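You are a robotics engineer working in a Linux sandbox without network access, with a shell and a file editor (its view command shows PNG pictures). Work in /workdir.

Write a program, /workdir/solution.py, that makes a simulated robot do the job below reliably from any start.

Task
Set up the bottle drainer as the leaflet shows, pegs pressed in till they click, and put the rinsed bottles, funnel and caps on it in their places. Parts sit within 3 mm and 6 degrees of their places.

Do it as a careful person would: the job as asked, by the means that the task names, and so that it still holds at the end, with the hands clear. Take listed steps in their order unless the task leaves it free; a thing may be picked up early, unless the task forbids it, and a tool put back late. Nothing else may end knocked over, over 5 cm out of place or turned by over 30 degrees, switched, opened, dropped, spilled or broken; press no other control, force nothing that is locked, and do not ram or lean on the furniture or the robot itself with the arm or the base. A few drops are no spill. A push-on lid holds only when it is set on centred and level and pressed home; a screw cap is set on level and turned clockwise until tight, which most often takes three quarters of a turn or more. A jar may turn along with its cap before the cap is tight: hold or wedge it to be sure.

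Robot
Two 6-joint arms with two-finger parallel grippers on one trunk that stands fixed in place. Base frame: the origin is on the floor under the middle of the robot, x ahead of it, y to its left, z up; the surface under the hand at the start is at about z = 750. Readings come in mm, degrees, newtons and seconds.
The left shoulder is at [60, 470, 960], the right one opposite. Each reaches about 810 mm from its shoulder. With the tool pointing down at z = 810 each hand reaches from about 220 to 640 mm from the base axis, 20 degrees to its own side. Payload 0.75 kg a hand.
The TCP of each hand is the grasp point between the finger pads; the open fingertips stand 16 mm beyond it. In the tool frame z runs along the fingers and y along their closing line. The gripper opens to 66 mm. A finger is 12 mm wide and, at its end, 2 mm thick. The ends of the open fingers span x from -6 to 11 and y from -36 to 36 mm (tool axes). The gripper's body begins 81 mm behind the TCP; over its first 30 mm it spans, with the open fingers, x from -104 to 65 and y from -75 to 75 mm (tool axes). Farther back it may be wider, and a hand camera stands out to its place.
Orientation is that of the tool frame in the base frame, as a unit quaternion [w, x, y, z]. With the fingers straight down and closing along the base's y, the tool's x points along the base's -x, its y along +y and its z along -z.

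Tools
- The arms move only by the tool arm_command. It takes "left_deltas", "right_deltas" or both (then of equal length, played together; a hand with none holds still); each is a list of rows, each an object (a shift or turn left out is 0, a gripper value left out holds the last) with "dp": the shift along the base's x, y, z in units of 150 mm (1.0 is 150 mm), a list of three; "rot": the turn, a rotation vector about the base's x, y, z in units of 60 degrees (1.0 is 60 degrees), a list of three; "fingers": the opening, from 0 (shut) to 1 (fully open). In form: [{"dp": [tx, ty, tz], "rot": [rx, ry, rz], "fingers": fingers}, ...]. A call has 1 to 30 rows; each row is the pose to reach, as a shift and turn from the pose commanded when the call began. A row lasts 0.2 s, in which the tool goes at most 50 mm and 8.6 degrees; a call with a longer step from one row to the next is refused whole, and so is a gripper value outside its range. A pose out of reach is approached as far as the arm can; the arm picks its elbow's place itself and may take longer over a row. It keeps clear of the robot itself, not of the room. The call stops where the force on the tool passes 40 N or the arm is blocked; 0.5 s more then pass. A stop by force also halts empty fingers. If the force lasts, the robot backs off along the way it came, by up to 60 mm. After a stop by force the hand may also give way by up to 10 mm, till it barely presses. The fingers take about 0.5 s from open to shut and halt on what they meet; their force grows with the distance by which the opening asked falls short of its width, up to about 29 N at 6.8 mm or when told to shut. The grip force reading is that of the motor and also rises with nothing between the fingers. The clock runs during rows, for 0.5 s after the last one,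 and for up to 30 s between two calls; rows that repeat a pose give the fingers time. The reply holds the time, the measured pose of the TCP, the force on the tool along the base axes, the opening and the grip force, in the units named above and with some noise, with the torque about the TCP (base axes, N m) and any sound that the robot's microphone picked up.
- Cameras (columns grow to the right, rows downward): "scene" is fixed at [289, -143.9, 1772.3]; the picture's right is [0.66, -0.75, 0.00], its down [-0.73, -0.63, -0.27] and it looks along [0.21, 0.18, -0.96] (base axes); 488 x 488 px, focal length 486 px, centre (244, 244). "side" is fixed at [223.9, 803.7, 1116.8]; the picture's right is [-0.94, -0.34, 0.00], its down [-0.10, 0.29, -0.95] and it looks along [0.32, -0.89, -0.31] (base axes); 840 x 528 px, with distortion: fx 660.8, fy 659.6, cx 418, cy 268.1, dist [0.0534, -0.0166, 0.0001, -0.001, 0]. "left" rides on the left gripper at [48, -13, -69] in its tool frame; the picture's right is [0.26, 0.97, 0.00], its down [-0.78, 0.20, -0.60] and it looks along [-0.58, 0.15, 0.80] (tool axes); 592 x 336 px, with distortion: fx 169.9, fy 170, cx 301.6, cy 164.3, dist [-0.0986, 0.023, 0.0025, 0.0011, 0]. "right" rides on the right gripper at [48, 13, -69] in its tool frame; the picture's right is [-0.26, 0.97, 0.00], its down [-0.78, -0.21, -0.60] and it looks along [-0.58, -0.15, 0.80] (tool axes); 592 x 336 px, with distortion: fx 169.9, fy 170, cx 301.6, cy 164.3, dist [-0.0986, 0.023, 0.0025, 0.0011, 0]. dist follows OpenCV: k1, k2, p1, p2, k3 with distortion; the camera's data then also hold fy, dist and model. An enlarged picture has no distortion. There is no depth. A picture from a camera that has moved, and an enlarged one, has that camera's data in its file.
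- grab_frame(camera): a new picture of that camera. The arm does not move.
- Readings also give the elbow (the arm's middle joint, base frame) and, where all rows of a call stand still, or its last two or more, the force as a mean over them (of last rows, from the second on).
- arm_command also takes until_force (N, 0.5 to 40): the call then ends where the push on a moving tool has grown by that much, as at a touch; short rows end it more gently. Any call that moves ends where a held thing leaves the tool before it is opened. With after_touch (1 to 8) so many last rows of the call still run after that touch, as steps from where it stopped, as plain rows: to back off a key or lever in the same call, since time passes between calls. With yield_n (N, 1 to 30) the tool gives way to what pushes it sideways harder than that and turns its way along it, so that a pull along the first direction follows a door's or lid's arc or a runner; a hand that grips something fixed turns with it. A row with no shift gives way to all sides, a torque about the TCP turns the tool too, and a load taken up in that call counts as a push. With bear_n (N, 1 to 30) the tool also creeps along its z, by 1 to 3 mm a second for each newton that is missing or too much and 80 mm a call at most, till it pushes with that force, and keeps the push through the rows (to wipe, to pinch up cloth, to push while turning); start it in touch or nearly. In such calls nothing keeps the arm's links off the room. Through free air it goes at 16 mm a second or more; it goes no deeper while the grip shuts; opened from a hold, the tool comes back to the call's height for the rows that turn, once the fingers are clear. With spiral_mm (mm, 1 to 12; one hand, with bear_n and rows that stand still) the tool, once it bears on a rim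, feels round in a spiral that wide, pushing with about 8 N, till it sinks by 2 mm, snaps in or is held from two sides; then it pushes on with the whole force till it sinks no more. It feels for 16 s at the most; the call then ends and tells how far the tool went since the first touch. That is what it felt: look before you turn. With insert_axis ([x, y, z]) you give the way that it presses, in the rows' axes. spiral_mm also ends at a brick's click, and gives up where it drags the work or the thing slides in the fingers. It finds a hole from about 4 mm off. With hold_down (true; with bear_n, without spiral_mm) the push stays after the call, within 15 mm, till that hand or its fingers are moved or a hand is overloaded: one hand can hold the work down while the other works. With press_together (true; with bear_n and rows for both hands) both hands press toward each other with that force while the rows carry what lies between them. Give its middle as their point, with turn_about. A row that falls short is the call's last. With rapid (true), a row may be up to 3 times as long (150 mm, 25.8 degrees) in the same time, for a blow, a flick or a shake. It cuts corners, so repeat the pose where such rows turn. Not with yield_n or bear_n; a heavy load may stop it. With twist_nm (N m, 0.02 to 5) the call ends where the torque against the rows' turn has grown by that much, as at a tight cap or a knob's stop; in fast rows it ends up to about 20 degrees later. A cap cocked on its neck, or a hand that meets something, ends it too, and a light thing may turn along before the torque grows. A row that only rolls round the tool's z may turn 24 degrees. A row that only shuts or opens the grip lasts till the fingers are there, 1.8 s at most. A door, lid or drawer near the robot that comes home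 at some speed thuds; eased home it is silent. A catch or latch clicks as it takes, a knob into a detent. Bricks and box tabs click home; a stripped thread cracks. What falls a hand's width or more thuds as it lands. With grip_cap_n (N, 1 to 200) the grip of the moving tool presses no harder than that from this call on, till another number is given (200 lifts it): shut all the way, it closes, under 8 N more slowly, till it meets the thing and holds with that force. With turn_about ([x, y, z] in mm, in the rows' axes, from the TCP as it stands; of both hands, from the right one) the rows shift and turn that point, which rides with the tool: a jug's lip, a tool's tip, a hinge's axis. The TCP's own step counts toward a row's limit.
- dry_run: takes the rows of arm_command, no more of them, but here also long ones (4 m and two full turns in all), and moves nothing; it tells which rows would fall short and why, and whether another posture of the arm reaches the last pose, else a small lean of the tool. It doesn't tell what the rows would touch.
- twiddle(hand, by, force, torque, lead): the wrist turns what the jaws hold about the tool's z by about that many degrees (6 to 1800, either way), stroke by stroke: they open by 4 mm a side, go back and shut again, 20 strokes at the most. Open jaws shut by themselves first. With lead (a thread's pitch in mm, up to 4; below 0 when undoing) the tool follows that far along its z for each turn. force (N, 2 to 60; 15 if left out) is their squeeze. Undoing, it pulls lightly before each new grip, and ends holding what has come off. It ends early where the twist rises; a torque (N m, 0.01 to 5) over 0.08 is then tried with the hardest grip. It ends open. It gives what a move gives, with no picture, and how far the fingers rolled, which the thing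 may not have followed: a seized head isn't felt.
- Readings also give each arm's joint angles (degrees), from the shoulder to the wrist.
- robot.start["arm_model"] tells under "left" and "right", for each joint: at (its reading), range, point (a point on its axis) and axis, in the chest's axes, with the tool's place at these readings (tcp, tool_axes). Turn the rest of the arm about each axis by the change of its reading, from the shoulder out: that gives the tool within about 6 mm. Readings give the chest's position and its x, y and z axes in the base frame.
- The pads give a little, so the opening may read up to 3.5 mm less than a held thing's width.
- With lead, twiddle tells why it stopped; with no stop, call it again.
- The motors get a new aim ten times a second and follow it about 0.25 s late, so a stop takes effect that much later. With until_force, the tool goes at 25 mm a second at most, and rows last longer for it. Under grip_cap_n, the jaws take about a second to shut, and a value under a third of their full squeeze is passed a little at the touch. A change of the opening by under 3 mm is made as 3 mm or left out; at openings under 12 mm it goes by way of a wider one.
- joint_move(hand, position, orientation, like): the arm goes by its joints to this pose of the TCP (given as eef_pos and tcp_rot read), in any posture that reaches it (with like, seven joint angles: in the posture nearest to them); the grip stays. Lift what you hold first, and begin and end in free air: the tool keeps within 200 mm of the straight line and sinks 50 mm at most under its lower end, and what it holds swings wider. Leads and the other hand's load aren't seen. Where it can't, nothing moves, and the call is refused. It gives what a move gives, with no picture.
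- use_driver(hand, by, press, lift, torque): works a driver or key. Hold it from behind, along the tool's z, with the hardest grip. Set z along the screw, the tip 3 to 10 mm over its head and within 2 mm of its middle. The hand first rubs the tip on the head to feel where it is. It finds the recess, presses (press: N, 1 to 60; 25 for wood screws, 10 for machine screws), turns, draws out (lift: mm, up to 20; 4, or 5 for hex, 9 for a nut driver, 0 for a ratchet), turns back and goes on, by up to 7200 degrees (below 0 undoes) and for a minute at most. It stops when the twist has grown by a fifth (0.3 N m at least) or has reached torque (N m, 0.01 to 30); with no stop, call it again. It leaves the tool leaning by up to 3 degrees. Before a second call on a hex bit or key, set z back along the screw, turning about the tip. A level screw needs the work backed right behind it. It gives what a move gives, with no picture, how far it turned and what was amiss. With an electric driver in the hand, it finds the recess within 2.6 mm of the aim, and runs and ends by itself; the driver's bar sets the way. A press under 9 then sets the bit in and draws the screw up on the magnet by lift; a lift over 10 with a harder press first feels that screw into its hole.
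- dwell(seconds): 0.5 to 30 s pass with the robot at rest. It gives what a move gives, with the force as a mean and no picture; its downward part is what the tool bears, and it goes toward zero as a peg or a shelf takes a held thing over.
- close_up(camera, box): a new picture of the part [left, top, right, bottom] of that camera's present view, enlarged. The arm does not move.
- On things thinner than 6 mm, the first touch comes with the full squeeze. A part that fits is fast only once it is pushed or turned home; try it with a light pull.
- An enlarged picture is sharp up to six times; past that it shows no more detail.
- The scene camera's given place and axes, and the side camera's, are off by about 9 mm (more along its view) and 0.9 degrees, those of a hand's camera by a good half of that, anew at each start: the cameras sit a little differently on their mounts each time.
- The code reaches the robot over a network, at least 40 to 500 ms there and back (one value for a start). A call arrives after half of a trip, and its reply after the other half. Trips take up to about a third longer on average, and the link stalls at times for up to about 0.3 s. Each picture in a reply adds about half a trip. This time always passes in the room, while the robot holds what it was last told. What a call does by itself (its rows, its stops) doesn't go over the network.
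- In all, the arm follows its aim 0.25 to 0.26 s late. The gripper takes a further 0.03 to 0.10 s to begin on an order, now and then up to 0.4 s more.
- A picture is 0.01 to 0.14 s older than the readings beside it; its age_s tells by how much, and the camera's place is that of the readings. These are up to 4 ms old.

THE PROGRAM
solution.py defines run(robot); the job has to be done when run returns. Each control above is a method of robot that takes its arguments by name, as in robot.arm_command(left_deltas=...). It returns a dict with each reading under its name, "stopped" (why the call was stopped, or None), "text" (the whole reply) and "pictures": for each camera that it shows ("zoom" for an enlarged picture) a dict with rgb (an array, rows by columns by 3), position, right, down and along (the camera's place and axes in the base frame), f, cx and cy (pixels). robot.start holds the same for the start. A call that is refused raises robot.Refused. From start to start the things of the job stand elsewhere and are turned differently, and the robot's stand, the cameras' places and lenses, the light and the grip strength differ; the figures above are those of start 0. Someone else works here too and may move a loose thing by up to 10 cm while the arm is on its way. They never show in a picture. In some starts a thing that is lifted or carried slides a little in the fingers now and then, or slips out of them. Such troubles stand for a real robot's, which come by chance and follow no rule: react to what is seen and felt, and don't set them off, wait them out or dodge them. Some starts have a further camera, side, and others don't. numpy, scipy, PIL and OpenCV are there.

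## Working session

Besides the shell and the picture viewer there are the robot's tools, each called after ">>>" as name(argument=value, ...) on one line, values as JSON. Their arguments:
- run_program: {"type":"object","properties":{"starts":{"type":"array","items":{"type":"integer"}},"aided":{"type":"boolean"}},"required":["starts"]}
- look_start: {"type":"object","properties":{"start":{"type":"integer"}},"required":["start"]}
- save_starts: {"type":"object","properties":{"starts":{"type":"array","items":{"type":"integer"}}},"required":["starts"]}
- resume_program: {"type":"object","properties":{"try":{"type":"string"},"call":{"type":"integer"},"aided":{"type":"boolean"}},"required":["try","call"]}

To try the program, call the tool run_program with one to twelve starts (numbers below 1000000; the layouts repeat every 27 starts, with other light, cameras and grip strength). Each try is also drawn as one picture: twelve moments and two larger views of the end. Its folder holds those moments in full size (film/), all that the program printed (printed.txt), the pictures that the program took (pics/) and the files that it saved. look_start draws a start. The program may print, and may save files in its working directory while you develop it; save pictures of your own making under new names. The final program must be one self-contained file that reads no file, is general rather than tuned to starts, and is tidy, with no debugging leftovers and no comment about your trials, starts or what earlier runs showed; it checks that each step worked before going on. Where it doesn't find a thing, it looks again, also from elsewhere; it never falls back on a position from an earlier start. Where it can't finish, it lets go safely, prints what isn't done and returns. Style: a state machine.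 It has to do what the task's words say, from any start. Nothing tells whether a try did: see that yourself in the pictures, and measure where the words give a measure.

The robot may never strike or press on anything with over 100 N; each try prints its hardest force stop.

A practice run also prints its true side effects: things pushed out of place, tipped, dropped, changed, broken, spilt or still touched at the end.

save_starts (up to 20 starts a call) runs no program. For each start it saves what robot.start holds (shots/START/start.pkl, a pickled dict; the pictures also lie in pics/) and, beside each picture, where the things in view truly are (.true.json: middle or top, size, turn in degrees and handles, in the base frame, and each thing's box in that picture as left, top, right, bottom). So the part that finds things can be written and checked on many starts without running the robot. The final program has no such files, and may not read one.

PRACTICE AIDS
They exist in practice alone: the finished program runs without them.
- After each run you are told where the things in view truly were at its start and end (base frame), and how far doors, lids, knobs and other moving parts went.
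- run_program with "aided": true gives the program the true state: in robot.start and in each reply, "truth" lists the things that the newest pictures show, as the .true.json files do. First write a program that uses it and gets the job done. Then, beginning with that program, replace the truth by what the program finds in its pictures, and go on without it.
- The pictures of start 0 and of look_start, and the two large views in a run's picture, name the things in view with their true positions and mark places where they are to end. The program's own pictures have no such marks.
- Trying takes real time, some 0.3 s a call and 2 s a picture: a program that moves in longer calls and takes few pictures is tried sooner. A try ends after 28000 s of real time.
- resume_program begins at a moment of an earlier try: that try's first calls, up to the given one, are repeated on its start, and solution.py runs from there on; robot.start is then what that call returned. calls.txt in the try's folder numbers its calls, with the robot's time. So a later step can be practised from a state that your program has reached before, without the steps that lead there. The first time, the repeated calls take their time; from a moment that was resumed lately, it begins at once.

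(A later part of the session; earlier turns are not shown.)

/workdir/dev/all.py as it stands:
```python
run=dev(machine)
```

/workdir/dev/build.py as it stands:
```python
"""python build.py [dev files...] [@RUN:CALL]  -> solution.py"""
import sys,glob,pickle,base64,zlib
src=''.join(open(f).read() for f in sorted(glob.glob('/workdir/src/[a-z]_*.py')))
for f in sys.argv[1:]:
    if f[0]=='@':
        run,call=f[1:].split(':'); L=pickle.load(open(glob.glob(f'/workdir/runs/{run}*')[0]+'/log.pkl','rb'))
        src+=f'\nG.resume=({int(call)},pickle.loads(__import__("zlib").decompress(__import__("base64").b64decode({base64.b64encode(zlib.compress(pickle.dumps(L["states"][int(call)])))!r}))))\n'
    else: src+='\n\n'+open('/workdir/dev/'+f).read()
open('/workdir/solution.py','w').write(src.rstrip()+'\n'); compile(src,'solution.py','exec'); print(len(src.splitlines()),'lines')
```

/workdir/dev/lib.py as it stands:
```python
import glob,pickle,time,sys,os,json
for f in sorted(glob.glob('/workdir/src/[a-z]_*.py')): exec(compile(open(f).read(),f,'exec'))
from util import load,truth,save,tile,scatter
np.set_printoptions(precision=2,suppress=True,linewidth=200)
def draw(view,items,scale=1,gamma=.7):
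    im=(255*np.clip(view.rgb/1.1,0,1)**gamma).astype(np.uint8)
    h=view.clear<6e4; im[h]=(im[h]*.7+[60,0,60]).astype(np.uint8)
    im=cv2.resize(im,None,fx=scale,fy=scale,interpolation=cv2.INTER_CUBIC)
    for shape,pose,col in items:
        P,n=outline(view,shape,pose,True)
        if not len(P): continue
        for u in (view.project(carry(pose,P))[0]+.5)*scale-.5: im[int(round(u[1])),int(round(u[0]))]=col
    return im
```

```bash
cd /workdir/dev; grep -n "^\[4[6-9][0-9] " /tmp/simrun/trace.txt | cut -c1-170 | head -60; cat logv.py | head -40
```

```text
783:[461 734]     fit#438 DRAINER white ['scene'] sup 1.00/230 [-0.  0.  0.  0. -0. -0.]
784:[461 734]     fit#439 DRAINER white ['left'] sup 1.00/124 [ 0.4  0.1  0.5 -0.  -0.   0.1]
785:[461 734]     fit#440 DRAINER white ['right'] sup 1.00/78 [ 0.5  0.4  0.1  0.1 -0.   0.1]
786:[461 734]     fit#441 CAP pale ['scene', 'left', 'right'] sup 0.70/150 [ 0.1  0.1  0.4  0.5 -0.3  0. ]
787:[461 734]     fit#442 CAP pale ['scene', 'left', 'right'] sup 0.70/150 [ 0.1  0.1  0.4  0.5 -0.3  0. ]
788:[461 734]     fit#443 CAP pale ['scene', 'left', 'right'] sup 0.70/150 [ 0.1  0.1  0.5  0.6 -0.2  0. ]
789:[461 734]     fit#444 CAP pale ['scene', 'left', 'right'] sup 0.70/150 [ 1.6  1.3  0.6  6.9 -7.6  0.4]
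790:[461 734]     fit#445 CAP pale ['scene', 'left', 'right'] sup 0.71/149 [-1.4 -1.1 -0.  -5.7  7.1  0.4]
791:[461 734]     fit#446 CAP pale ['scene', 'left', 'right'] sup 0.71/149 [  3.4   2.8   0.4  14.8 -16.3   1.9]
792:[461 734]     fit#447 CAP pale ['scene', 'left', 'right'] sup 0.70/148 [ -3.   -2.5  -1.1 -13.6  15.6   1.9]
793:[461 734]     fit#448 CAP pale ['scene', 'left', 'right'] sup 0.71/144 [  5.4   4.4  -0.5  24.4 -25.7   5.4]
794:[461 734]     fit#449 CAP pale ['scene', 'left', 'right'] sup 0.70/149 [ -4.6  -3.8  -2.8 -23.4  25.    5.2]
795:[461 734]   measure slide 0.8 offset [0.2 0.1 3.4] top [0.3 0. ] turn [0.4 0.3 2.1]
796:[461 734] == let_go cap 1 right h13 tilt26 head40 roll0 cpu 57
797:[463 739] == check cap 1  cpu 57
798:[466 739]     fit#450 DRAINER white ['scene'] sup 1.00/243 [ 0. -0. -0.  0. -0.  0.]
799:[466 739]     fit#451 DRAINER white ['left'] sup 1.00/155 [ 0.6  0.   0.6 -0.   0.   0.1]
800:[466 739]     fit#452 DRAINER white ['right'] sup 1.00/129 [ 0.1  0.5  0.   0.1 -0.   0. ]
801:[466 739]     fit#453 CAP pale ['scene', 'left', 'right'] sup 0.71/306 [ 0.  -0.1 -0.  -0.5  0.2  0. ]
802:[466 739]     fit#454 CAP pale ['scene', 'left', 'right'] sup 0.71/306 [ 0.  -0.1 -0.  -0.5  0.2  0. ]
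803:[466 739]     fit#455 CAP pale ['scene', 'left', 'right'] sup 0.71/306 [ 0.  -0.1 -0.  -0.5  0.2  0. ]
804:[466 739]     fit#456 CAP pale ['scene', 'left', 'right'] sup 0.71/306 [ 0.   5.8 -0.  -0.4  0.2  0. ]
805:[466 739]     fit#457 CAP pale ['scene', 'left', 'right'] sup 0.71/306 [ 0.  -5.9 -0.  -0.5  0.2  0. ]
806:[466 739]     fit#458 CAP pale ['scene', 'left', 'right'] sup 0.71/306 [ 5.9 -0.1 -0.  -0.4  0.1  0. ]
807:[466 739]     fit#459 CAP pale ['scene', 'left', 'right'] sup 0.72/306 [ 5.9  5.8 -0.  -0.4  0.2  0. ]
808:[466 739]     fit#460 CAP pale ['scene', 'left', 'right'] sup 0.71/308 [ 5.9 -6.  -0.  -0.5  0.2  0. ]
809:[466 739]     fit#461 CAP pale ['scene', 'left', 'right'] sup 0.72/306 [-5.8 -0.1 -0.  -0.5  0.3  0. ]
810:[466 739]     fit#462 CAP pale ['scene', 'left', 'right'] sup 0.72/306 [-5.9  5.8 -0.  -0.4  0.3  0. ]
811:[466 739]     fit#463 CAP pale ['scene', 'left', 'right'] sup 0.72/306 [-5.8 -5.9 -0.1 -0.5  0.2  0. ]
812:[466 739]     fit#464 CAP pale ['scene', 'left', 'right'] sup 0.71/306 [ 0.  -0.1 -0.  -0.5  0.2  0. ]
813:[466 739]     seated cap 1 sup 0.72/306 [ 0.  -0.1 -0.  -0.4  0.2  2.1]
814:[466 739]   seat [ 0.04 -0.14 -0.04 -0.41  0.15  2.11] miss [0.15 0.44]
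815:[466 739] == fetch cap 2  cpu 57
816:[466 739]     plan cost 0.8 right h14 tilt25 head-30 roll0 
817:[467 745]     settle right 1 err [-0.22 -0.51 -0.69 -0.07  0.08 -0.02] q [ 63.  14. 129. -40.  44. 118.]
818:[468 745]     fit#465 CAP pale ['right'] sup 0.78/107 [-0.7 -0.5 -0.1  0.   0.   0. ]
819:[468 745]     fit#466 CAP pale ['right'] sup 0.78/107 [-0.8 -0.5 -0.   0.   0.  -0. ]
820:[468 745]     fit#467 CAP pale ['right'] sup 0.78/107 [-0.8 -0.5 -0.   0.   0.   0. ]
821:[468 745]     fit#468 CAP pale ['right'] sup 0.78/107 [-0.7  5.5 -0.1  0.   0.   0. ]
822:[468 745]     fit#469 CAP pale ['right'] sup 0.78/107 [-0.8 -6.5 -0.   0.   0.   0. ]
823:[468 745]     fit#470 CAP pale ['right'] sup 0.78/107 [ 5.2 -0.5  0.   0.   0.   0. ]
824:[468 745]     fit#471 CAP pale ['right'] sup 0.78/107 [ 5.2  5.5 -0.   0.   0.   0. ]
825:[468 745]     fit#472 CAP pale ['right'] sup 0.78/107 [ 5.2 -6.5  0.   0.   0.   0. ]
826:[468 745]     fit#473 CAP pale ['right'] sup 0.78/107 [-6.7 -0.5 -0.1  0.   0.   0. ]
827:[468 745]     fit#474 CAP pale ['right'] sup 0.78/107 [-6.7  5.5 -0.1  0.   0.   0. ]
828:[468 745]     fit#475 CAP pale ['right'] sup 0.78/107 [-6.8 -6.5 -0.   0.   0.   0. ]
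829:[468 745]     fit#476 CAP pale ['right'] sup 0.78/107 [-0.7 -0.5 -0.1  0.   0.  -0. ]
830:[469 747]     steer right err [-0.03 -0.15 -0.25 -0.08  0.01  0.01]
831:[470 749]     steer right err [-0.12 -0.27 -0.15 -0.09  0.02  0.02]
832:[471 750]     gripped right 28.0 N 0
833:[472 751] == align cap 2 right h14 tilt25 head-30 roll0 cpu 59
834:[473 756]     settle right 1 err [-0.12 -0.41 -1.54 -0.13  0.05  0.02] q [ 67.  45.  67. -27.  54.  64.]
835:[476 756]     fit#477 DRAINER white ['scene'] sup 1.00/232 [ 0.  0. -0.  0. -0. -0.]
836:[476 756]     fit#478 DRAINER white ['left'] sup 1.00/141 [ 0.5 -0.3  0.5 -0.  -0.   0.1]
837:[476 756]     fit#479 DRAINER white ['right'] sup 1.00/103 [ 0.4  0.1  0.  -0.  -0.   0. ]
838:[476 756]     fit#480 CAP pale ['scene', 'left', 'right'] sup 0.64/118 [-0.1  0.3 -0.  -0.2  0.5 -0. ]
839:[476 756]     fit#481 CAP pale ['scene', 'left', 'right'] sup 0.64/118 [-0.1  0.3 -0.  -0.2  0.5 -0. ]
840:[476 756]     fit#482 CAP pale ['scene', 'left', 'right'] sup 0.64/118 [-0.1  0.3 -0.  -0.2  0.5  0. ]
841:[476 756]     fit#483 CAP pale ['scene', 'left', 'right'] sup 0.64/118 [ 1.8  0.7  0.2  1.7 -8.6  0.2]
842:[476 756]     fit#484 CAP pale ['scene', 'left', 'right'] sup 0.64/118 [-1.9 -0.1 -0.6 -2.2  9.5  0.2]
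"""python logv.py RUN f82 f85 v30 ... : draws fits (f) or plain views (v) of a run's log into v/log.png"""
from lib import *
def getlog(run):
    d=glob.glob(f'/workdir/runs/{run}*')[0] if not os.path.isdir(run) else run
    return pickle.load(open(d+'/log.pkl','rb'))
def mkview(L,i,pose=None,hidden=None,white=(212,212,192)):
    d=L['views'][i]; v=View.__new__(View); v.raw=cv2.imdecode(d['jpg'],1); v.lens=d['lens']; v.pose=d['pose'] if pose is None else pose
    v.rgb=(v.raw/np.asarray(white)).astype(np.float32); v.size=np.array(v.raw.shape[1::-1]); v.camera=d['camera']
    v.clear=np.full(v.raw.shape[:2],np.inf,np.float32)
    if hidden is not None:
        h=cv2.imdecode(hidden,-1); v.clear=np.where(h>0,0,v.clear) if h.dtype==np.uint8 else np.where(h<6e4,h,v.clear).astype(np.float32)
    return v
def fitviews(L,k): return [mkview(L,*x) for x in L['fits'][k]['views']]
def crop(im,v,shape,pose,scale,m=25):
    u,d=v.project(carry(pose,shape.corners)); u=u[d>12]*scale
    if not len(u): return im
    lo=np.clip(u.min(0)-m*scale,0,np.array(im.shape[1::-1])-20).astype(int); hi=np.maximum(np.clip(u.max(0)+m*scale,0,im.shape[1::-1]).astype(int),lo+20); return im[lo[1]:hi[1],lo[0]:hi[0]]
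def fitsize(im,W=640,H=480):
    s=min(W/im.shape[1],H/im.shape[0]); return cv2.resize(im,None,fx=s,fy=s,interpolation=cv2.INTER_AREA if s<1 else cv2.INTER_CUBIC)
def dots(im,v,shape,pose,scale,col):
    P,n=outline(v,shape,pose,True)
    if len(P):
        for u in (v.project(carry(pose,P))[0]+.5)*scale-.5: cv2.circle(im,(int(round(u[0])),int(round(u[1]))),0 if scale<2 else 1,col,-1)
def show(v,shape,poses,label='',whole=False,W=640,H=480):
    u,d=v.project(carry(poses[0][0],shape.corners)); u=np.clip(u[d>12],0,v.size)
    ext=v.size if whole or not len(u) else np.minimum(np.ptp(u,axis=0)+50,v.size); s=min(W/ext[0],H/ext[1],4)
    im=draw(v,[],s)
    for p,c in poses: dots(im,v,shape,p,s,c)
    if not whole: im=crop(im,v,shape,poses[0][0],s)
    im=np.ascontiguousarray(im[:H,:W]); cv2.putText(im,label,(3,14),0,.5,(255,255,0),1); return im
if __name__=='__main__':
    L=getlog(sys.argv[1]); ims=[]; args=[a for a in sys.argv[2:] if a[0]!='-']; n=2 if len(args)<=3 else 3; W,H=(640,440) if n==2 else (500,380)
    for a in args:
        k=int(a[1:])
        if a[0] in 'fF':
            f=L['fits'][k]; sh=globals()[f['shape']]
            for v in fitviews(L,k): ims.append(show(v,sh,[(f['pose'],(255,0,0))]+([(f['guess'],(0,0,255))] if '-g' in sys.argv else []),f'{a} {v.camera} {f["support"]:.2f}',a[0]=='F',W,H))
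        else:
            v=mkview(L,k); im=fitsize(draw(v,[]),W,H); cv2.putText(im,f'{a} n{L["views"][k]["n"]} {v.camera}',(3,14),0,.5,(255,255,0),1); ims.append(im)
    save('/workdir/v/log.png',tile(ims,min(n,len(ims)))); print(len(L['views']),'views',len(L['fits']),'fits')
```

```bash
cd /workdir/dev; export OMP_NUM_THREADS=1 OPENBLAS_NUM_THREADS=1; python build.py hooks.py all.py; cp -r ../src /tmp/src_024; cat fin.py
```

```text
2083 lines
"""python fin.py RUN: true offsets of the placed things at the end (aided runs), with the program's own estimate"""
from logv import *
def places(room_deck):
    return {t.name:room_deck@t.place@shift(0,0,t.shape.middle[Z]) for t in leaflet()}
def rel(tr):
    d=[t for t in tr if t['name']=='bottle drainer'][0]; D=shift(*d['centre'][:2],DECK)@spin(Z,d['yaw']+90); P=places(D); out={}
    for t in tr:
        key={'long peg':'long peg','rinsed cap':'cap ','cap rail':'cap rail','small funnel':'funnel'}.get(t['name'],t['name'][7:])
        c=[(norm(at(p)[:2]-t['centre'][:2]),n) for n,p in P.items() if key in n and (key!='cap ' or 'rail' not in n) and t is not d]
        if c and min(c)[0]<15:
            n=min(c)[1]; o=at(inv(P[n])@shift(t['centre'])); out[n]=(o,min(t['tilt'],180-t['tilt']),(t['yaw']-d['yaw']+90)%180-90)
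    return out
if __name__=='__main__':
  for d in sorted(glob.glob(f'/workdir/runs/{sys.argv[1]}*'),key=lambda d:int(d.split('start')[1])):
    L=getlog(d); tr=[v['truth'] for v in L['views'] if v['camera']=='scene' and v['truth'] and v['truth'][0]['name']=='bottle drainer'][-1]
    st=L['states'][max(L['states'])]['things']; T={t.name:t for t in leaflet()}; s=''
    for n,(o,tilt,turn) in rel(tr).items():
        s+=f' | {n[:2] if "peg" in n else n.split()[0][:3]+n[4:5]*("cap" in n)} {o[0]:.1f},{o[1]:.1f} t{tilt}'
        if st[n][1] is not None and 'peg' not in n:
            e=inv(T[n].place)@st[n][1]; m=carry(e,[T[n].shape.middle])[0]
            s+=f' ({m[0]:.1f},{m[1]:.1f} t{np.degrees(np.arccos(min(1,e[2,2]))):.0f})'+(f' y{turn:.0f}({(yaw(e)+90)%180-90:.0f})' if 'bottle' in n else '')
    print(d.split('start')[1],s)
```

>>> run_program(starts=[71,63,92,101,86,81,82,83,84,88,103,104], aided=true)

```text
start 71: the program ran to its end; ended at 1007 s after 665 calls; force stops 0; side effects: none; picture: runs/024_start71/film.png
truly, at the start (base frame, mm): bottle drainer middle [501.0, -48.0, 762.0], turned -91.0 degrees; cap rail middle [398.0, -340.0, 768.0], turned -90.0 degrees; rinsed pink bottle middle [522.0, 315.0, 771.0], turned -92.0 degrees; rinsed cap middle [313.0, -256.0, 763.0], turned -5.0 degrees; rinsed green bottle middle [520.0, 240.0, 771.0], turned -92.0 degrees; rinsed cap middle [510.0, -280.0, 759.0], turned 114.0 degrees; rinsed orange bottle middle [365.0, 245.0, 769.0], turned -92.0 degrees; rinsed cap middle [511.0, -417.0, 759.0], turned -129.0 degrees; rinsed purple bottle middle [362.0, 170.0, 769.0], turned -92.0 degrees; rinsed cap middle [329.0, -322.0, 763.0], turned -65.0 degrees; rinsed yellow bottle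 middle [367.0, 320.0, 769.0], turned -92.0 degrees; rinsed cap middle [332.0, -436.0, 763.0], turned -90.0 degrees; small funnel middle [525.0, 166.0, 787.0], turned -92.0 degrees; long peg middle [460.0, -240.0, 830.0], turned -90.0 degrees; long peg middle [460.0, -280.0, 830.0], turned -90.0 degrees; long peg middle [460.0, -320.0, 830.0], turned -90.0 degrees
truly, at the end (base frame, mm): bottle drainer middle [502.0, -47.0, 762.0], turned -91.0 degrees; cap rail middle [432.0, -45.0, 776.0], turned -91.0 degrees; rinsed pink bottle middle [562.0, 33.0, 844.0], turned 89.0 degrees; rinsed cap middle [435.0, 42.0, 787.0], turned -112.0 degrees; rinsed green bottle middle [558.0, -130.0, 845.0], turned -93.0 degrees; rinsed cap middle [435.0, -3.0, 787.0], turned 142.0 degrees; rinsed orange bottle middle [496.0, 36.0, 827.0], turned -92.0 degrees; rinsed cap middle [431.0, -89.0, 787.0], turned -114.0 degrees; rinsed purple bottle middle [494.0, -47.0, 827.0], turned -91.0 degrees; rinsed cap middle [433.0, -46.0, 787.0], turned -171.0 degrees; rinsed yellow bottle middle [492.0, -129.0, 827.0], turned -94.0 degrees; rinsed cap middle [431.0, -132.0, 787.0], turned -167.0 degrees; small funnel middle [560.0, -48.0, 803.0], turned 1.0 degrees; long peg middle [562.0, 33.0, 830.0], turned -30.0 degrees; long peg middle [560.0, -49.0, 830.0], turned -31.0 degrees; long peg middle [559.0, -131.0, 830.0], turned -54.0 degrees
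SUMMARY done 18/18; 123 redo right long peg [3.  1.3] | 336 redo green bottle [1.05 4.81] | 437 fetch orange bottle: the orange bottle is not where it was

start 63: the program ran to its end; ended at 930 s after 718 calls; force stops 0; side effects: none; picture: runs/024_start63/film.png
truly, at the start (base frame, mm): bottle drainer middle [424.0, -36.0, 762.0], turned -91.0 degrees; cap rail middle [328.0, -346.0, 768.0], turned -87.0 degrees; rinsed pink bottle middle [454.0, 314.0, 771.0], turned -90.0 degrees; rinsed cap middle [459.0, -374.0, 759.0], turned -19.0 degrees; rinsed green bottle middle [454.0, 239.0, 771.0], turned -90.0 degrees; rinsed cap middle [260.0, -301.0, 763.0], turned -87.0 degrees; rinsed orange bottle middle [299.0, 240.0, 769.0], turned -90.0 degrees; rinsed cap middle [232.0, -245.0, 763.0], turned -24.0 degrees; rinsed purple bottle middle [298.0, 165.0, 769.0], turned -90.0 degrees; rinsed cap middle [264.0, -397.0, 763.0], turned -87.0 degrees; rinsed yellow bottle middle [299.0, 315.0, 769.0], turned -90.0 degrees; rinsed cap middle [266.0, -445.0, 763.0], turned -87.0 degrees; small funnel middle [461.0, 165.0, 787.0], turned -90.0 degrees; long peg middle [385.0, -243.0, 830.0], turned -87.0 degrees; long peg middle [387.0, -283.0, 830.0], turned -87.0 degrees; long peg middle [389.0, -323.0, 830.0], turned -87.0 degrees
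truly, at the end (base frame, mm): bottle drainer middle [424.0, -36.0, 762.0], turned -91.0 degrees; cap rail middle [355.0, -34.0, 776.0], turned 89.0 degrees; rinsed pink bottle middle [483.0, 45.0, 845.0], turned 89.0 degrees; rinsed cap middle [354.0, -35.0, 787.0], turned 7.0 degrees; rinsed green bottle middle [480.0, -120.0, 845.0], turned -93.0 degrees; rinsed cap middle [357.0, 10.0, 787.0], turned 151.0 degrees; rinsed orange bottle middle [417.0, 46.0, 827.0], turned -93.0 degrees; rinsed cap middle [355.0, 54.0, 787.0], turned -135.0 degrees; rinsed purple bottle middle [415.0, -36.0, 826.0], turned 88.0 degrees; rinsed cap middle [354.0, -78.0, 787.0], turned 31.0 degrees; rinsed yellow bottle middle [414.0, -118.0, 827.0], turned -91.0 degrees; rinsed cap middle [352.0, -122.0, 787.0], turned 60.0 degrees; small funnel middle [481.0, -39.0, 803.0], turned -155.0 degrees; long peg middle [484.0, 44.0, 830.0], turned -31.0 degrees; long peg middle [481.0, -38.0, 830.0], turned 58.0 degrees; long peg middle [480.0, -119.0, 830.0], turned -32.0 degrees
SUMMARY done 18/18; 93 redo middle long peg [3.96 1.72] | 134 redo right long peg [5.02 2.2 ] | 196 redo left short peg [4.72 2.83] | 264 fetch funnel: the funnel is not where it was | 298 redo funnel [3.12 0.71] | 651 redo cap 4 [2.67 0.74] | 668 redo cap 4 [2.84 0.86]

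start 92: the program ran to its end; ended at 979 s after 634 calls; force stops 0; side effects: none; picture: runs/024_start92/film.png
truly, at the start (base frame, mm): bottle drainer middle [497.0, -40.0, 762.0], turned -86.0 degrees; cap rail middle [443.0, -342.0, 768.0], turned -88.0 degrees; rinsed pink bottle middle [571.0, 322.0, 771.0], turned -91.0 degrees; rinsed cap middle [373.0, -248.0, 763.0], turned -88.0 degrees; rinsed green bottle middle [570.0, 247.0, 771.0], turned -91.0 degrees; rinsed cap middle [375.0, -296.0, 763.0], turned -88.0 degrees; rinsed orange bottle middle [415.0, 249.0, 769.0], turned -91.0 degrees; rinsed cap middle [377.0, -344.0, 763.0], turned -88.0 degrees; rinsed purple bottle middle [414.0, 174.0, 769.0], turned -91.0 degrees; rinsed cap middle [379.0, -392.0, 763.0], turned -88.0 degrees; rinsed yellow bottle middle [416.0, 324.0, 769.0], turned -91.0 degrees; rinsed cap middle [381.0, -440.0, 763.0], turned -88.0 degrees; small funnel middle [577.0, 173.0, 787.0], turned -91.0 degrees; long peg middle [501.0, -239.0, 830.0], turned -88.0 degrees; long peg middle [503.0, -279.0, 830.0], turned -88.0 degrees; long peg middle [504.0, -319.0, 830.0], turned -88.0 degrees
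truly, at the end (base frame, mm): bottle drainer middle [497.0, -40.0, 762.0], turned -86.0 degrees; cap rail middle [427.0, -44.0, 776.0], turned -86.0 degrees; rinsed pink bottle middle [549.0, 45.0, 844.0], turned 93.0 degrees; rinsed cap middle [422.0, 42.0, 787.0], turned -144.0 degrees; rinsed green bottle middle [560.0, -118.0, 845.0], turned -83.0 degrees; rinsed cap middle [424.0, -1.0, 787.0], turned -174.0 degrees; rinsed orange bottle middle [483.0, 40.0, 826.0], turned 93.0 degrees; rinsed cap middle [427.0, -44.0, 787.0], turned -8.0 degrees; rinsed purple bottle middle [488.0, -40.0, 827.0], turned -85.0 degrees; rinsed cap middle [430.0, -87.0, 787.0], turned -8.0 degrees; rinsed yellow bottle middle [494.0, -123.0, 826.0], turned -85.0 degrees; rinsed cap middle [434.0, -133.0, 787.0], turned -159.0 degrees; small funnel middle [553.0, -36.0, 803.0], turned 121.0 degrees; long peg middle [549.0, 46.0, 830.0], turned 7.0 degrees; long peg middle [554.0, -36.0, 830.0], turned 18.0 degrees; long peg middle [561.0, -118.0, 830.0], turned 34.0 degrees
SUMMARY done 18/18; 116 redo right long peg [2.55 1.11] | 353 fetch purple bottle: the purple bottle is not where it was | 480 redo yellow bottle [2.25 0.43]

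start 101: the program ran to its end; ended at 1047 s after 772 calls; force stops 0; side effects: none; picture: runs/024_start101/film.png
truly, at the start (base frame, mm): bottle drainer middle [519.0, -100.0, 762.0], turned -87.0 degrees; cap rail middle [448.0, -390.0, 768.0], turned -90.0 degrees; rinsed pink bottle middle [551.0, 266.0, 771.0], turned -92.0 degrees; rinsed cap middle [559.0, -315.0, 759.0], turned -156.0 degrees; rinsed green bottle middle [549.0, 191.0, 771.0], turned -92.0 degrees; rinsed cap middle [338.0, -233.0, 759.0], turned -149.0 degrees; rinsed orange bottle middle [394.0, 195.0, 769.0], turned -92.0 degrees; rinsed cap middle [393.0, -425.0, 763.0], turned 83.0 degrees; rinsed purple bottle middle [392.0, 120.0, 769.0], turned -92.0 degrees; rinsed cap middle [365.0, -337.0, 763.0], turned 34.0 degrees; rinsed yellow bottle middle [396.0, 270.0, 769.0], turned -92.0 degrees; rinsed cap middle [382.0, -486.0, 763.0], turned -90.0 degrees; small funnel middle [554.0, 117.0, 787.0], turned -92.0 degrees; long peg middle [510.0, -290.0, 830.0], turned -90.0 degrees; long peg middle [510.0, -330.0, 830.0], turned -90.0 degrees; long peg middle [510.0, -370.0, 830.0], turned -90.0 degrees
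truly, at the end (base frame, mm): bottle drainer middle [519.0, -99.0, 762.0], turned -87.0 degrees; cap rail middle [449.0, -103.0, 776.0], turned -87.0 degrees; rinsed pink bottle middle [572.0, -14.0, 845.0], turned -86.0 degrees; rinsed cap middle [447.0, -59.0, 787.0], turned -138.0 degrees; rinsed green bottle middle [582.0, -179.0, 845.0], turned -89.0 degrees; rinsed cap middle [444.0, -15.0, 787.0], turned -97.0 degrees; rinsed orange bottle middle [505.0, -19.0, 826.0], turned -89.0 degrees; rinsed cap middle [452.0, -148.0, 787.0], turned 11.0 degrees; rinsed purple bottle middle [511.0, -100.0, 827.0], turned -86.0 degrees; rinsed cap middle [448.0, -104.0, 787.0], turned -99.0 degrees; rinsed yellow bottle middle [515.0, -182.0, 826.0], turned -86.0 degrees; rinsed cap middle [455.0, -191.0, 787.0], turned -131.0 degrees; small funnel middle [576.0, -98.0, 803.0], turned 18.0 degrees; long peg middle [572.0, -14.0, 830.0], turned 18.0 degrees; long peg middle [577.0, -96.0, 830.0], turned 31.0 degrees; long peg middle [582.0, -177.0, 830.0], turned 46.0 degrees
SUMMARY done 18/18; 64 redo left long peg [2.84 1.24] | 137 redo right long peg [2.61 1.12] | 202 redo left short peg [2.38 1.42] | 356 redo green bottle [1.25 4.34] | 406 lower pink bottle: the pink bottle did not go down over its peg | 597 redo cap 1 [2.8  0.32] | 619 redo cap 1 [2.82 0.14] | 697 redo cap 3 [2.58 0.18]

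start 86: the program ran to its end; ended at 1150 s after 655 calls; force stops 0; side effects: none; picture: runs/024_start86/film.png
truly, at the start (base frame, mm): bottle drainer middle [399.0, 46.0, 762.0], turned -92.0 degrees; cap rail middle [339.0, -243.0, 768.0], turned -93.0 degrees; rinsed pink bottle middle [449.0, 413.0, 771.0], turned -87.0 degrees; rinsed cap middle [252.0, -135.0, 763.0], turned -116.0 degrees; rinsed green bottle middle [453.0, 339.0, 771.0], turned -87.0 degrees; rinsed cap middle [276.0, -191.0, 763.0], turned -93.0 degrees; rinsed orange bottle middle [298.0, 330.0, 769.0], turned -87.0 degrees; rinsed cap middle [257.0, -236.0, 763.0], turned -87.0 degrees; rinsed purple bottle middle [303.0, 255.0, 769.0], turned -87.0 degrees; rinsed cap middle [271.0, -287.0, 763.0], turned -93.0 degrees; rinsed yellow bottle middle [294.0, 405.0, 769.0], turned -87.0 degrees; rinsed cap middle [268.0, -335.0, 763.0], turned -93.0 degrees; small funnel middle [465.0, 265.0, 787.0], turned -87.0 degrees; long peg middle [406.0, -146.0, 830.0], turned -93.0 degrees; long peg middle [404.0, -186.0, 830.0], turned -93.0 degrees; long peg middle [402.0, -226.0, 830.0], turned -93.0 degrees
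truly, at the end (base frame, mm): bottle drainer middle [400.0, 46.0, 762.0], turned -92.0 degrees; cap rail middle [330.0, 48.0, 776.0], turned -92.0 degrees; rinsed pink bottle middle [460.0, 127.0, 845.0], turned 88.0 degrees; rinsed cap middle [332.0, 135.0, 787.0], turned -176.0 degrees; rinsed green bottle middle [454.0, -38.0, 844.0], turned 87.0 degrees; rinsed cap middle [331.0, 92.0, 787.0], turned 115.0 degrees; rinsed orange bottle middle [394.0, 129.0, 827.0], turned 88.0 degrees; rinsed cap middle [329.0, 47.0, 787.0], turned -172.0 degrees; rinsed purple bottle middle [391.0, 47.0, 826.0], turned 85.0 degrees; rinsed cap middle [329.0, 5.0, 787.0], turned -20.0 degrees; rinsed yellow bottle middle [389.0, -36.0, 826.0], turned -93.0 degrees; rinsed cap middle [327.0, -40.0, 787.0], turned 38.0 degrees; small funnel middle [457.0, 44.0, 803.0], turned 2.0 degrees; long peg middle [460.0, 126.0, 830.0], turned 13.0 degrees; long peg middle [458.0, 44.0, 830.0], turned 30.0 degrees; long peg middle [455.0, -38.0, 830.0], turned -61.0 degrees
SUMMARY done 18/18; 62 redo left long peg [3.66 1.57] | 79 redo left long peg [2.92 1.27] | 121 redo middle long peg [3.6  1.56] | 215 redo left short peg [4.61 2.72]

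start 81: the program ran to its end; ended at 1027 s after 729 calls; force stops 0; side effects: none; picture: runs/024_start81/film.png
truly, at the start (base frame, mm): bottle drainer middle [557.0, 4.0, 762.0], turned -94.0 degrees; cap rail middle [478.0, -284.0, 768.0], turned -86.0 degrees; rinsed pink bottle middle [613.0, 357.0, 771.0], turned -89.0 degrees; rinsed cap middle [420.0, -185.0, 763.0], turned -108.0 degrees; rinsed green bottle middle [613.0, 282.0, 771.0], turned -89.0 degrees; rinsed cap middle [401.0, -259.0, 763.0], turned -147.0 degrees; rinsed orange bottle middle [458.0, 281.0, 769.0], turned -89.0 degrees; rinsed cap middle [609.0, -331.0, 759.0], turned -34.0 degrees; rinsed purple bottle middle [459.0, 206.0, 769.0], turned -89.0 degrees; rinsed cap middle [415.0, -336.0, 763.0], turned -86.0 degrees; rinsed yellow bottle middle [458.0, 356.0, 769.0], turned -89.0 degrees; rinsed cap middle [419.0, -384.0, 763.0], turned -86.0 degrees; small funnel middle [622.0, 209.0, 787.0], turned -89.0 degrees; long peg middle [532.0, -179.0, 830.0], turned -86.0 degrees; long peg middle [535.0, -219.0, 830.0], turned -86.0 degrees; long peg middle [538.0, -259.0, 830.0], turned -86.0 degrees
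truly, at the end (base frame, mm): bottle drainer middle [522.0, 3.0, 762.0], turned -95.0 degrees; cap rail middle [453.0, 8.0, 776.0], turned -95.0 degrees; rinsed pink bottle middle [587.0, 79.0, 845.0], turned 84.0 degrees; rinsed cap middle [461.0, 96.0, 787.0], turned 67.0 degrees; rinsed green bottle middle [573.0, -84.0, 845.0], turned -98.0 degrees; rinsed cap middle [456.0, 52.0, 787.0], turned 87.0 degrees; rinsed orange bottle middle [521.0, 86.0, 826.0], turned 85.0 degrees; rinsed cap middle [452.0, 9.0, 787.0], turned -2.0 degrees; rinsed purple bottle middle [514.0, 3.0, 827.0], turned 84.0 degrees; rinsed cap middle [449.0, -36.0, 787.0], turned 165.0 degrees; rinsed yellow bottle middle [506.0, -78.0, 827.0], turned -97.0 degrees; rinsed cap middle [445.0, -78.0, 787.0], turned 4.0 degrees; small funnel middle [579.0, -1.0, 803.0], turned -110.0 degrees; long peg middle [587.0, 79.0, 830.0], turned 99.0 degrees; long peg middle [580.0, -2.0, 830.0], turned 25.0 degrees; long peg middle [573.0, -84.0, 830.0], turned -50.0 degrees
SUMMARY done 18/18; 89 redo left long peg [4.15 1.8 ] | 248 redo middle short peg [2.38 1.41] | 514 redo yellow bottle [1.17 4.72] | 606 redo cap 2 [4.01 0.34] | 623 redo cap 2 [2.34 0.38]

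start 82: the program ran to its end; ended at 785 s after 590 calls; force stops 0; side effects: none; picture: runs/024_start82/film.png
truly, at the start (base frame, mm): bottle drainer middle [413.0, 5.0, 762.0], turned -96.0 degrees; cap rail middle [348.0, -290.0, 768.0], turned -90.0 degrees; rinsed pink bottle middle [448.0, 357.0, 771.0], turned -89.0 degrees; rinsed cap middle [282.0, -194.0, 763.0], turned -90.0 degrees; rinsed green bottle middle [449.0, 282.0, 771.0], turned -89.0 degrees; rinsed cap middle [270.0, -267.0, 763.0], turned 16.0 degrees; rinsed orange bottle middle [294.0, 281.0, 769.0], turned -89.0 degrees; rinsed cap middle [279.0, -340.0, 763.0], turned -165.0 degrees; rinsed purple bottle middle [295.0, 206.0, 769.0], turned -89.0 degrees; rinsed cap middle [458.0, -274.0, 759.0], turned -76.0 degrees; rinsed yellow bottle middle [294.0, 356.0, 769.0], turned -89.0 degrees; rinsed cap middle [282.0, -386.0, 763.0], turned -90.0 degrees; small funnel middle [457.0, 209.0, 787.0], turned -89.0 degrees; long peg middle [410.0, -190.0, 830.0], turned -90.0 degrees; long peg middle [410.0, -230.0, 830.0], turned -90.0 degrees; long peg middle [410.0, -270.0, 830.0], turned -90.0 degrees
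truly, at the end (base frame, mm): bottle drainer middle [413.0, 5.0, 762.0], turned -96.0 degrees; cap rail middle [343.0, 13.0, 776.0], turned -96.0 degrees; rinsed pink bottle middle [478.0, 81.0, 844.0], turned 84.0 degrees; rinsed cap middle [352.0, 99.0, 787.0], turned 158.0 degrees; rinsed green bottle middle [462.0, -82.0, 845.0], turned -96.0 degrees; rinsed cap middle [348.0, 56.0, 787.0], turned -139.0 degrees; rinsed orange bottle middle [413.0, 88.0, 827.0], turned 84.0 degrees; rinsed cap middle [339.0, -32.0, 787.0], turned -51.0 degrees; rinsed purple bottle middle [405.0, 6.0, 826.0], turned 83.0 degrees; rinsed cap middle [343.0, 12.0, 787.0], turned -50.0 degrees; rinsed yellow bottle middle [395.0, -75.0, 826.0], turned -97.0 degrees; rinsed cap middle [334.0, -76.0, 787.0], turned 39.0 degrees; small funnel middle [470.0, -1.0, 803.0], turned -124.0 degrees; long peg middle [479.0, 81.0, 830.0], turned -20.0 degrees; long peg middle [470.0, -1.0, 830.0], turned -49.0 degrees; long peg middle [462.0, -82.0, 830.0], turned -50.0 degrees
SUMMARY done 18/18; 89 redo middle long peg [3.62 1.57] | 176 redo left short peg [2.37 1.41]

start 83: the program ran to its end; ended at 1025 s after 569 calls; force stops 0; side effects: none; picture: runs/024_start83/film.png
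truly, at the start (base frame, mm): bottle drainer middle [395.0, 50.0, 762.0], turned -90.0 degrees; cap rail middle [343.0, -246.0, 768.0], turned -93.0 degrees; rinsed pink bottle middle [446.0, 424.0, 771.0], turned -87.0 degrees; rinsed cap middle [282.0, -147.0, 763.0], turned -93.0 degrees; rinsed green bottle middle [450.0, 349.0, 771.0], turned -87.0 degrees; rinsed cap middle [280.0, -195.0, 763.0], turned -93.0 degrees; rinsed orange bottle middle [295.0, 341.0, 769.0], turned -87.0 degrees; rinsed cap middle [278.0, -243.0, 763.0], turned -93.0 degrees; rinsed purple bottle middle [299.0, 267.0, 769.0], turned -87.0 degrees; rinsed cap middle [275.0, -291.0, 763.0], turned -93.0 degrees; rinsed yellow bottle middle [291.0, 416.0, 769.0], turned -87.0 degrees; rinsed cap middle [273.0, -339.0, 763.0], turned -93.0 degrees; small funnel middle [461.0, 276.0, 787.0], turned -87.0 degrees; long peg middle [410.0, -149.0, 830.0], turned -93.0 degrees; long peg middle [408.0, -189.0, 830.0], turned -93.0 degrees; long peg middle [406.0, -229.0, 830.0], turned -93.0 degrees
truly, at the end (base frame, mm): bottle drainer middle [395.0, 51.0, 762.0], turned -90.0 degrees; cap rail middle [325.0, 52.0, 776.0], turned -90.0 degrees; rinsed pink bottle middle [453.0, 132.0, 844.0], turned 90.0 degrees; rinsed cap middle [283.0, -149.0, 763.0], turned -93.0 degrees; rinsed green bottle middle [452.0, -32.0, 844.0], turned 89.0 degrees; rinsed cap middle [280.0, -197.0, 763.0], turned -93.0 degrees; rinsed orange bottle middle [295.0, 342.0, 769.0], turned -89.0 degrees; rinsed cap middle [278.0, -244.0, 763.0], turned -93.0 degrees; rinsed purple bottle middle [386.0, 51.0, 827.0], turned -91.0 degrees; rinsed cap middle [276.0, -292.0, 763.0], turned -93.0 degrees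; rinsed yellow bottle middle [291.0, 416.0, 769.0], turned -87.0 degrees; rinsed cap middle [274.0, -340.0, 763.0], turned -93.0 degrees; small funnel middle [453.0, 51.0, 803.0], turned 7.0 degrees; long peg middle [454.0, 133.0, 830.0], turned 17.0 degrees; long peg middle [453.0, 50.0, 830.0], turned 31.0 degrees; long peg middle [453.0, -31.0, 830.0], turned -59.0 degrees
SUMMARY done 11/18; 192 redo middle short peg [2.42 1.48] | 231 press right short peg: the right short peg did not snap in | 403 fetch orange bottle: the fingers do not get round the orange bottle | 419 fetch orange bottle: the fingers do not get round the orange bottle | 434 fetch orange bottle: the fingers do not get round the orange bottle | 449 fetch orange bottle: the fingers do not get round the orange bottle | 464 fetch orange bottle: the fingers do not get round the orange bottle | 479 fetch orange bottle: the fingers do not get round the orange bottle | 494 fetch orange bottle: the fingers do not get round the orange bottle | 509 fetch orange bottle: the fingers do not get round the orange bottle | 524 fetch yellow bottle: the fingers do not get round the yellow bottle | 539 fetch yellow bottle: the fingers do not get round the yellow bottle | 554 fetch yellow bottle: the fingers do not get round the yellow bottle | 569 fetch yellow bottle: the fingers do not get round the yellow bottle

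start 84: the program ran to its end; ended at 971 s after 695 calls; force stops 0; side effects: none; picture: runs/024_start84/film.png
truly, at the start (base frame, mm): bottle drainer middle [447.0, -89.0, 762.0], turned -87.0 degrees; cap rail middle [397.0, -392.0, 768.0], turned -90.0 degrees; rinsed pink bottle middle [509.0, 261.0, 771.0], turned -91.0 degrees; rinsed cap middle [508.0, -346.0, 759.0], turned 63.0 degrees; rinsed green bottle middle [508.0, 186.0, 771.0], turned -91.0 degrees; rinsed cap middle [331.0, -344.0, 763.0], turned -90.0 degrees; rinsed orange bottle middle [353.0, 190.0, 769.0], turned -91.0 degrees; rinsed cap middle [331.0, -392.0, 763.0], turned -90.0 degrees; rinsed purple bottle middle [351.0, 115.0, 769.0], turned -91.0 degrees; rinsed cap middle [284.0, -240.0, 759.0], turned 44.0 degrees; rinsed yellow bottle middle [354.0, 265.0, 769.0], turned -91.0 degrees; rinsed cap middle [331.0, -488.0, 763.0], turned -90.0 degrees; small funnel middle [514.0, 112.0, 787.0], turned -91.0 degrees; long peg middle [458.0, -292.0, 830.0], turned -90.0 degrees; long peg middle [459.0, -332.0, 830.0], turned -90.0 degrees; long peg middle [459.0, -372.0, 830.0], turned -90.0 degrees
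truly, at the end (base frame, mm): bottle drainer middle [447.0, -89.0, 762.0], turned -87.0 degrees; cap rail middle [378.0, -92.0, 776.0], turned 93.0 degrees; rinsed pink bottle middle [500.0, -4.0, 845.0], turned 93.0 degrees; rinsed cap middle [378.0, -93.0, 787.0], turned 83.0 degrees; rinsed green bottle middle [510.0, -166.0, 844.0], turned -87.0 degrees; rinsed cap middle [375.0, -49.0, 787.0], turned 34.0 degrees; rinsed orange bottle middle [434.0, -8.0, 827.0], turned 93.0 degrees; rinsed cap middle [381.0, -136.0, 787.0], turned 45.0 degrees; rinsed purple bottle middle [439.0, -90.0, 826.0], turned -88.0 degrees; rinsed cap middle [374.0, -6.0, 787.0], turned 93.0 degrees; rinsed yellow bottle middle [443.0, -172.0, 827.0], turned -87.0 degrees; rinsed cap middle [382.0, -181.0, 787.0], turned 62.0 degrees; small funnel middle [505.0, -86.0, 803.0], turned 90.0 degrees; long peg middle [501.0, -4.0, 830.0], turned 32.0 degrees; long peg middle [505.0, -86.0, 830.0], turned 48.0 degrees; long peg middle [510.0, -168.0, 830.0], turned 62.0 degrees
SUMMARY done 18/18; 61 redo left long peg [3.45 1.51] | 198 redo left short peg [2.89 1.71] | 215 redo left short peg [2.55 1.49] | 279 fetch funnel: the funnel is not where it was | 624 redo cap 4 [3.72 0.22] | 666 redo cap 5 [2.33 0.37]

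start 88: the program ran to its end; ended at 1304 s after 699 calls; force stops 0; side effects: none; picture: runs/024_start88/film.png
truly, at the start (base frame, mm): bottle drainer middle [417.0, 41.0, 762.0], turned -91.0 degrees; cap rail middle [350.0, -253.0, 768.0], turned -91.0 degrees; rinsed pink bottle middle [462.0, 394.0, 771.0], turned -90.0 degrees; rinsed cap middle [285.0, -156.0, 763.0], turned -91.0 degrees; rinsed green bottle middle [462.0, 319.0, 771.0], turned -90.0 degrees; rinsed cap middle [284.0, -204.0, 763.0], turned -91.0 degrees; rinsed orange bottle middle [307.0, 319.0, 769.0], turned -90.0 degrees; rinsed cap middle [284.0, -252.0, 763.0], turned -91.0 degrees; rinsed purple bottle middle [307.0, 244.0, 769.0], turned -90.0 degrees; rinsed cap middle [460.0, -297.0, 759.0], turned 22.0 degrees; rinsed yellow bottle middle [307.0, 394.0, 769.0], turned -90.0 degrees; rinsed cap middle [282.0, -348.0, 763.0], turned -91.0 degrees; small funnel middle [470.0, 246.0, 787.0], turned -90.0 degrees; long peg middle [413.0, -154.0, 830.0], turned -91.0 degrees; long peg middle [413.0, -194.0, 830.0], turned -91.0 degrees; long peg middle [412.0, -234.0, 830.0], turned -91.0 degrees
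truly, at the end (base frame, mm): bottle drainer middle [417.0, 42.0, 762.0], turned -91.0 degrees; cap rail middle [347.0, 44.0, 776.0], turned -91.0 degrees; rinsed pink bottle middle [476.0, 123.0, 845.0], turned 89.0 degrees; rinsed cap middle [349.0, 132.0, 787.0], turned -16.0 degrees; rinsed green bottle middle [473.0, -41.0, 845.0], turned -91.0 degrees; rinsed cap middle [349.0, 87.0, 787.0], turned -34.0 degrees; rinsed orange bottle middle [411.0, 123.0, 827.0], turned 88.0 degrees; rinsed cap middle [346.0, 43.0, 787.0], turned 118.0 degrees; rinsed purple bottle middle [409.0, 42.0, 826.0], turned -93.0 degrees; rinsed cap middle [347.0, -2.0, 787.0], turned 36.0 degrees; rinsed yellow bottle middle [406.0, -39.0, 826.0], turned -92.0 degrees; rinsed cap middle [345.0, -45.0, 787.0], turned 44.0 degrees; small funnel middle [475.0, 41.0, 803.0], turned -8.0 degrees; long peg middle [477.0, 123.0, 830.0], turned 15.0 degrees; long peg middle [475.0, 40.0, 830.0], turned 30.0 degrees; long peg middle [473.0, -41.0, 830.0], turned -59.0 degrees
SUMMARY done 18/18; 130 redo right long peg [2.38 1.02] | 152 fetch cap rail: the right arm was stopped: stopped in row 4 (right hand): the held thing left the tool; the commanded pose is now the measured one | 314 align green bottle: the green bottle has slid in the fingers | 606 redo cap 3 [2.27 0.36] | 674 redo cap 5 [2.29 0.22]

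start 103: the program ran to its end; ended at 1017 s after 717 calls; force stops 0; side effects: dry purple is still touched; picture: runs/024_start103/film.png
truly, at the start (base frame, mm): bottle drainer middle [557.0, -48.0, 762.0], turned -88.0 degrees; cap rail middle [477.0, -338.0, 768.0], turned -85.0 degrees; rinsed pink bottle middle [604.0, 309.0, 771.0], turned -91.0 degrees; rinsed cap middle [403.0, -247.0, 763.0], turned -85.0 degrees; rinsed green bottle middle [603.0, 234.0, 771.0], turned -91.0 degrees; rinsed cap middle [407.0, -295.0, 763.0], turned -85.0 degrees; rinsed orange bottle middle [448.0, 236.0, 769.0], turned -91.0 degrees; rinsed cap middle [411.0, -343.0, 763.0], turned -85.0 degrees; rinsed purple bottle middle [447.0, 161.0, 769.0], turned -91.0 degrees; rinsed cap middle [415.0, -391.0, 763.0], turned -85.0 degrees; rinsed yellow bottle middle [449.0, 311.0, 769.0], turned -91.0 degrees; rinsed cap middle [419.0, -439.0, 763.0], turned -85.0 degrees; small funnel middle [609.0, 160.0, 787.0], turned -91.0 degrees; long peg middle [531.0, -233.0, 830.0], turned -85.0 degrees; long peg middle [534.0, -273.0, 830.0], turned -85.0 degrees; long peg middle [537.0, -312.0, 830.0], turned -85.0 degrees
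truly, at the end (base frame, mm): bottle drainer middle [521.0, -53.0, 762.0], turned -88.0 degrees; cap rail middle [451.0, -56.0, 776.0], turned -88.0 degrees; rinsed pink bottle middle [575.0, 31.0, 844.0], turned 91.0 degrees; rinsed cap middle [403.0, -249.0, 763.0], turned -85.0 degrees; rinsed green bottle middle [580.0, -133.0, 844.0], turned -90.0 degrees; rinsed cap middle [407.0, -297.0, 763.0], turned -85.0 degrees; rinsed orange bottle middle [448.0, 236.0, 769.0], turned -91.0 degrees; rinsed cap middle [411.0, -344.0, 763.0], turned -85.0 degrees; rinsed purple bottle middle [514.0, -51.0, 910.0], turned -87.0 degrees; rinsed cap middle [415.0, -392.0, 763.0], turned -85.0 degrees; rinsed yellow bottle middle [449.0, 311.0, 769.0], turned -91.0 degrees; rinsed cap middle [419.0, -440.0, 763.0], turned -85.0 degrees; small funnel middle [544.0, -51.0, 848.0], turned 128.0 degrees; long peg middle [576.0, 30.0, 830.0], turned 18.0 degrees; long peg middle [582.0, -51.0, 830.0], turned -44.0 degrees; long peg middle [581.0, -133.0, 830.0], turned 32.0 degrees
SUMMARY done 9/18; 126 press middle long peg: the middle long peg did not snap in | 146 redo middle long peg [2.8  1.21] | 277 redo left short peg [2.65 1.61] | 367 align funnel: the right arm was stopped: stopped in row 20 (right hand): the held thing left the tool; the commanded pose is now the measured one | 387 seek funnel: the funnel is not to be seen | 406 seek funnel: the funnel is not to be seen | 425 seek funnel: the funnel is not to be seen | 444 seek funnel: the funnel is not to be seen | 463 seek funnel: the funnel is not to be seen | 482 seek funnel: the funnel is not to be seen | 501 seek funnel: the funnel is not to be seen | 555 redo green bottle [1.63 4.62] | 578 redo green bottle [2.32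 2.21] | 667 lower purple bottle: the purple bottle did not go down over its peg | 683 lower purple bottle: the purple bottle did not go down over its peg | 701 lower purple bottle: the purple bottle did not go down over its peg | 717 lower purple bottle: the purple bottle did not go down over its peg

start 104: the program ran to its end; ended at 1068 s after 655 calls; force stops 0; side effects: none; picture: runs/024_start104/film.png
truly, at the start (base frame, mm): bottle drainer middle [401.0, -101.0, 762.0], turned -90.0 degrees; cap rail middle [339.0, -390.0, 768.0], turned -91.0 degrees; rinsed pink bottle middle [462.0, 252.0, 771.0], turned -90.0 degrees; rinsed cap middle [275.0, -293.0, 763.0], turned -91.0 degrees; rinsed green bottle middle [462.0, 177.0, 771.0], turned -90.0 degrees; rinsed cap middle [274.0, -341.0, 763.0], turned -91.0 degrees; rinsed orange bottle middle [307.0, 177.0, 769.0], turned -90.0 degrees; rinsed cap middle [290.0, -416.0, 763.0], turned -180.0 degrees; rinsed purple bottle middle [307.0, 102.0, 769.0], turned -90.0 degrees; rinsed cap middle [257.0, -244.0, 759.0], turned 103.0 degrees; rinsed yellow bottle middle [307.0, 252.0, 769.0], turned -90.0 degrees; rinsed cap middle [272.0, -485.0, 763.0], turned -91.0 degrees; small funnel middle [470.0, 103.0, 787.0], turned -90.0 degrees; long peg middle [403.0, -291.0, 830.0], turned -91.0 degrees; long peg middle [402.0, -331.0, 830.0], turned -91.0 degrees; long peg middle [402.0, -371.0, 830.0], turned -91.0 degrees
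truly, at the end (base frame, mm): bottle drainer middle [401.0, -101.0, 762.0], turned -90.0 degrees; cap rail middle [332.0, -101.0, 776.0], turned 90.0 degrees; rinsed pink bottle middle [460.0, -19.0, 845.0], turned 90.0 degrees; rinsed cap middle [330.0, -57.0, 787.0], turned -3.0 degrees; rinsed green bottle middle [459.0, -183.0, 845.0], turned -90.0 degrees; rinsed cap middle [330.0, -101.0, 787.0], turned 134.0 degrees; rinsed orange bottle middle [394.0, -19.0, 827.0], turned 89.0 degrees; rinsed cap middle [331.0, -145.0, 787.0], turned 44.0 degrees; rinsed purple bottle middle [392.0, -101.0, 826.0], turned -91.0 degrees; rinsed cap middle [331.0, -12.0, 787.0], turned 165.0 degrees; rinsed yellow bottle middle [393.0, -183.0, 826.0], turned -90.0 degrees; rinsed cap middle [331.0, -188.0, 787.0], turned 75.0 degrees; small funnel middle [458.0, -100.0, 803.0], turned -117.0 degrees; long peg middle [459.0, -19.0, 830.0], turned 59.0 degrees; long peg middle [459.0, -101.0, 830.0], turned 60.0 degrees; long peg middle [459.0, -183.0, 830.0], turned 43.0 degrees
SUMMARY done 18/18; 90 redo middle long peg [2.51 1.09] | 132 redo right long peg [4.32 1.86] | 253 redo right short peg [2.48 1.47] | 549 redo cap 2 [3.44 0.16]
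```

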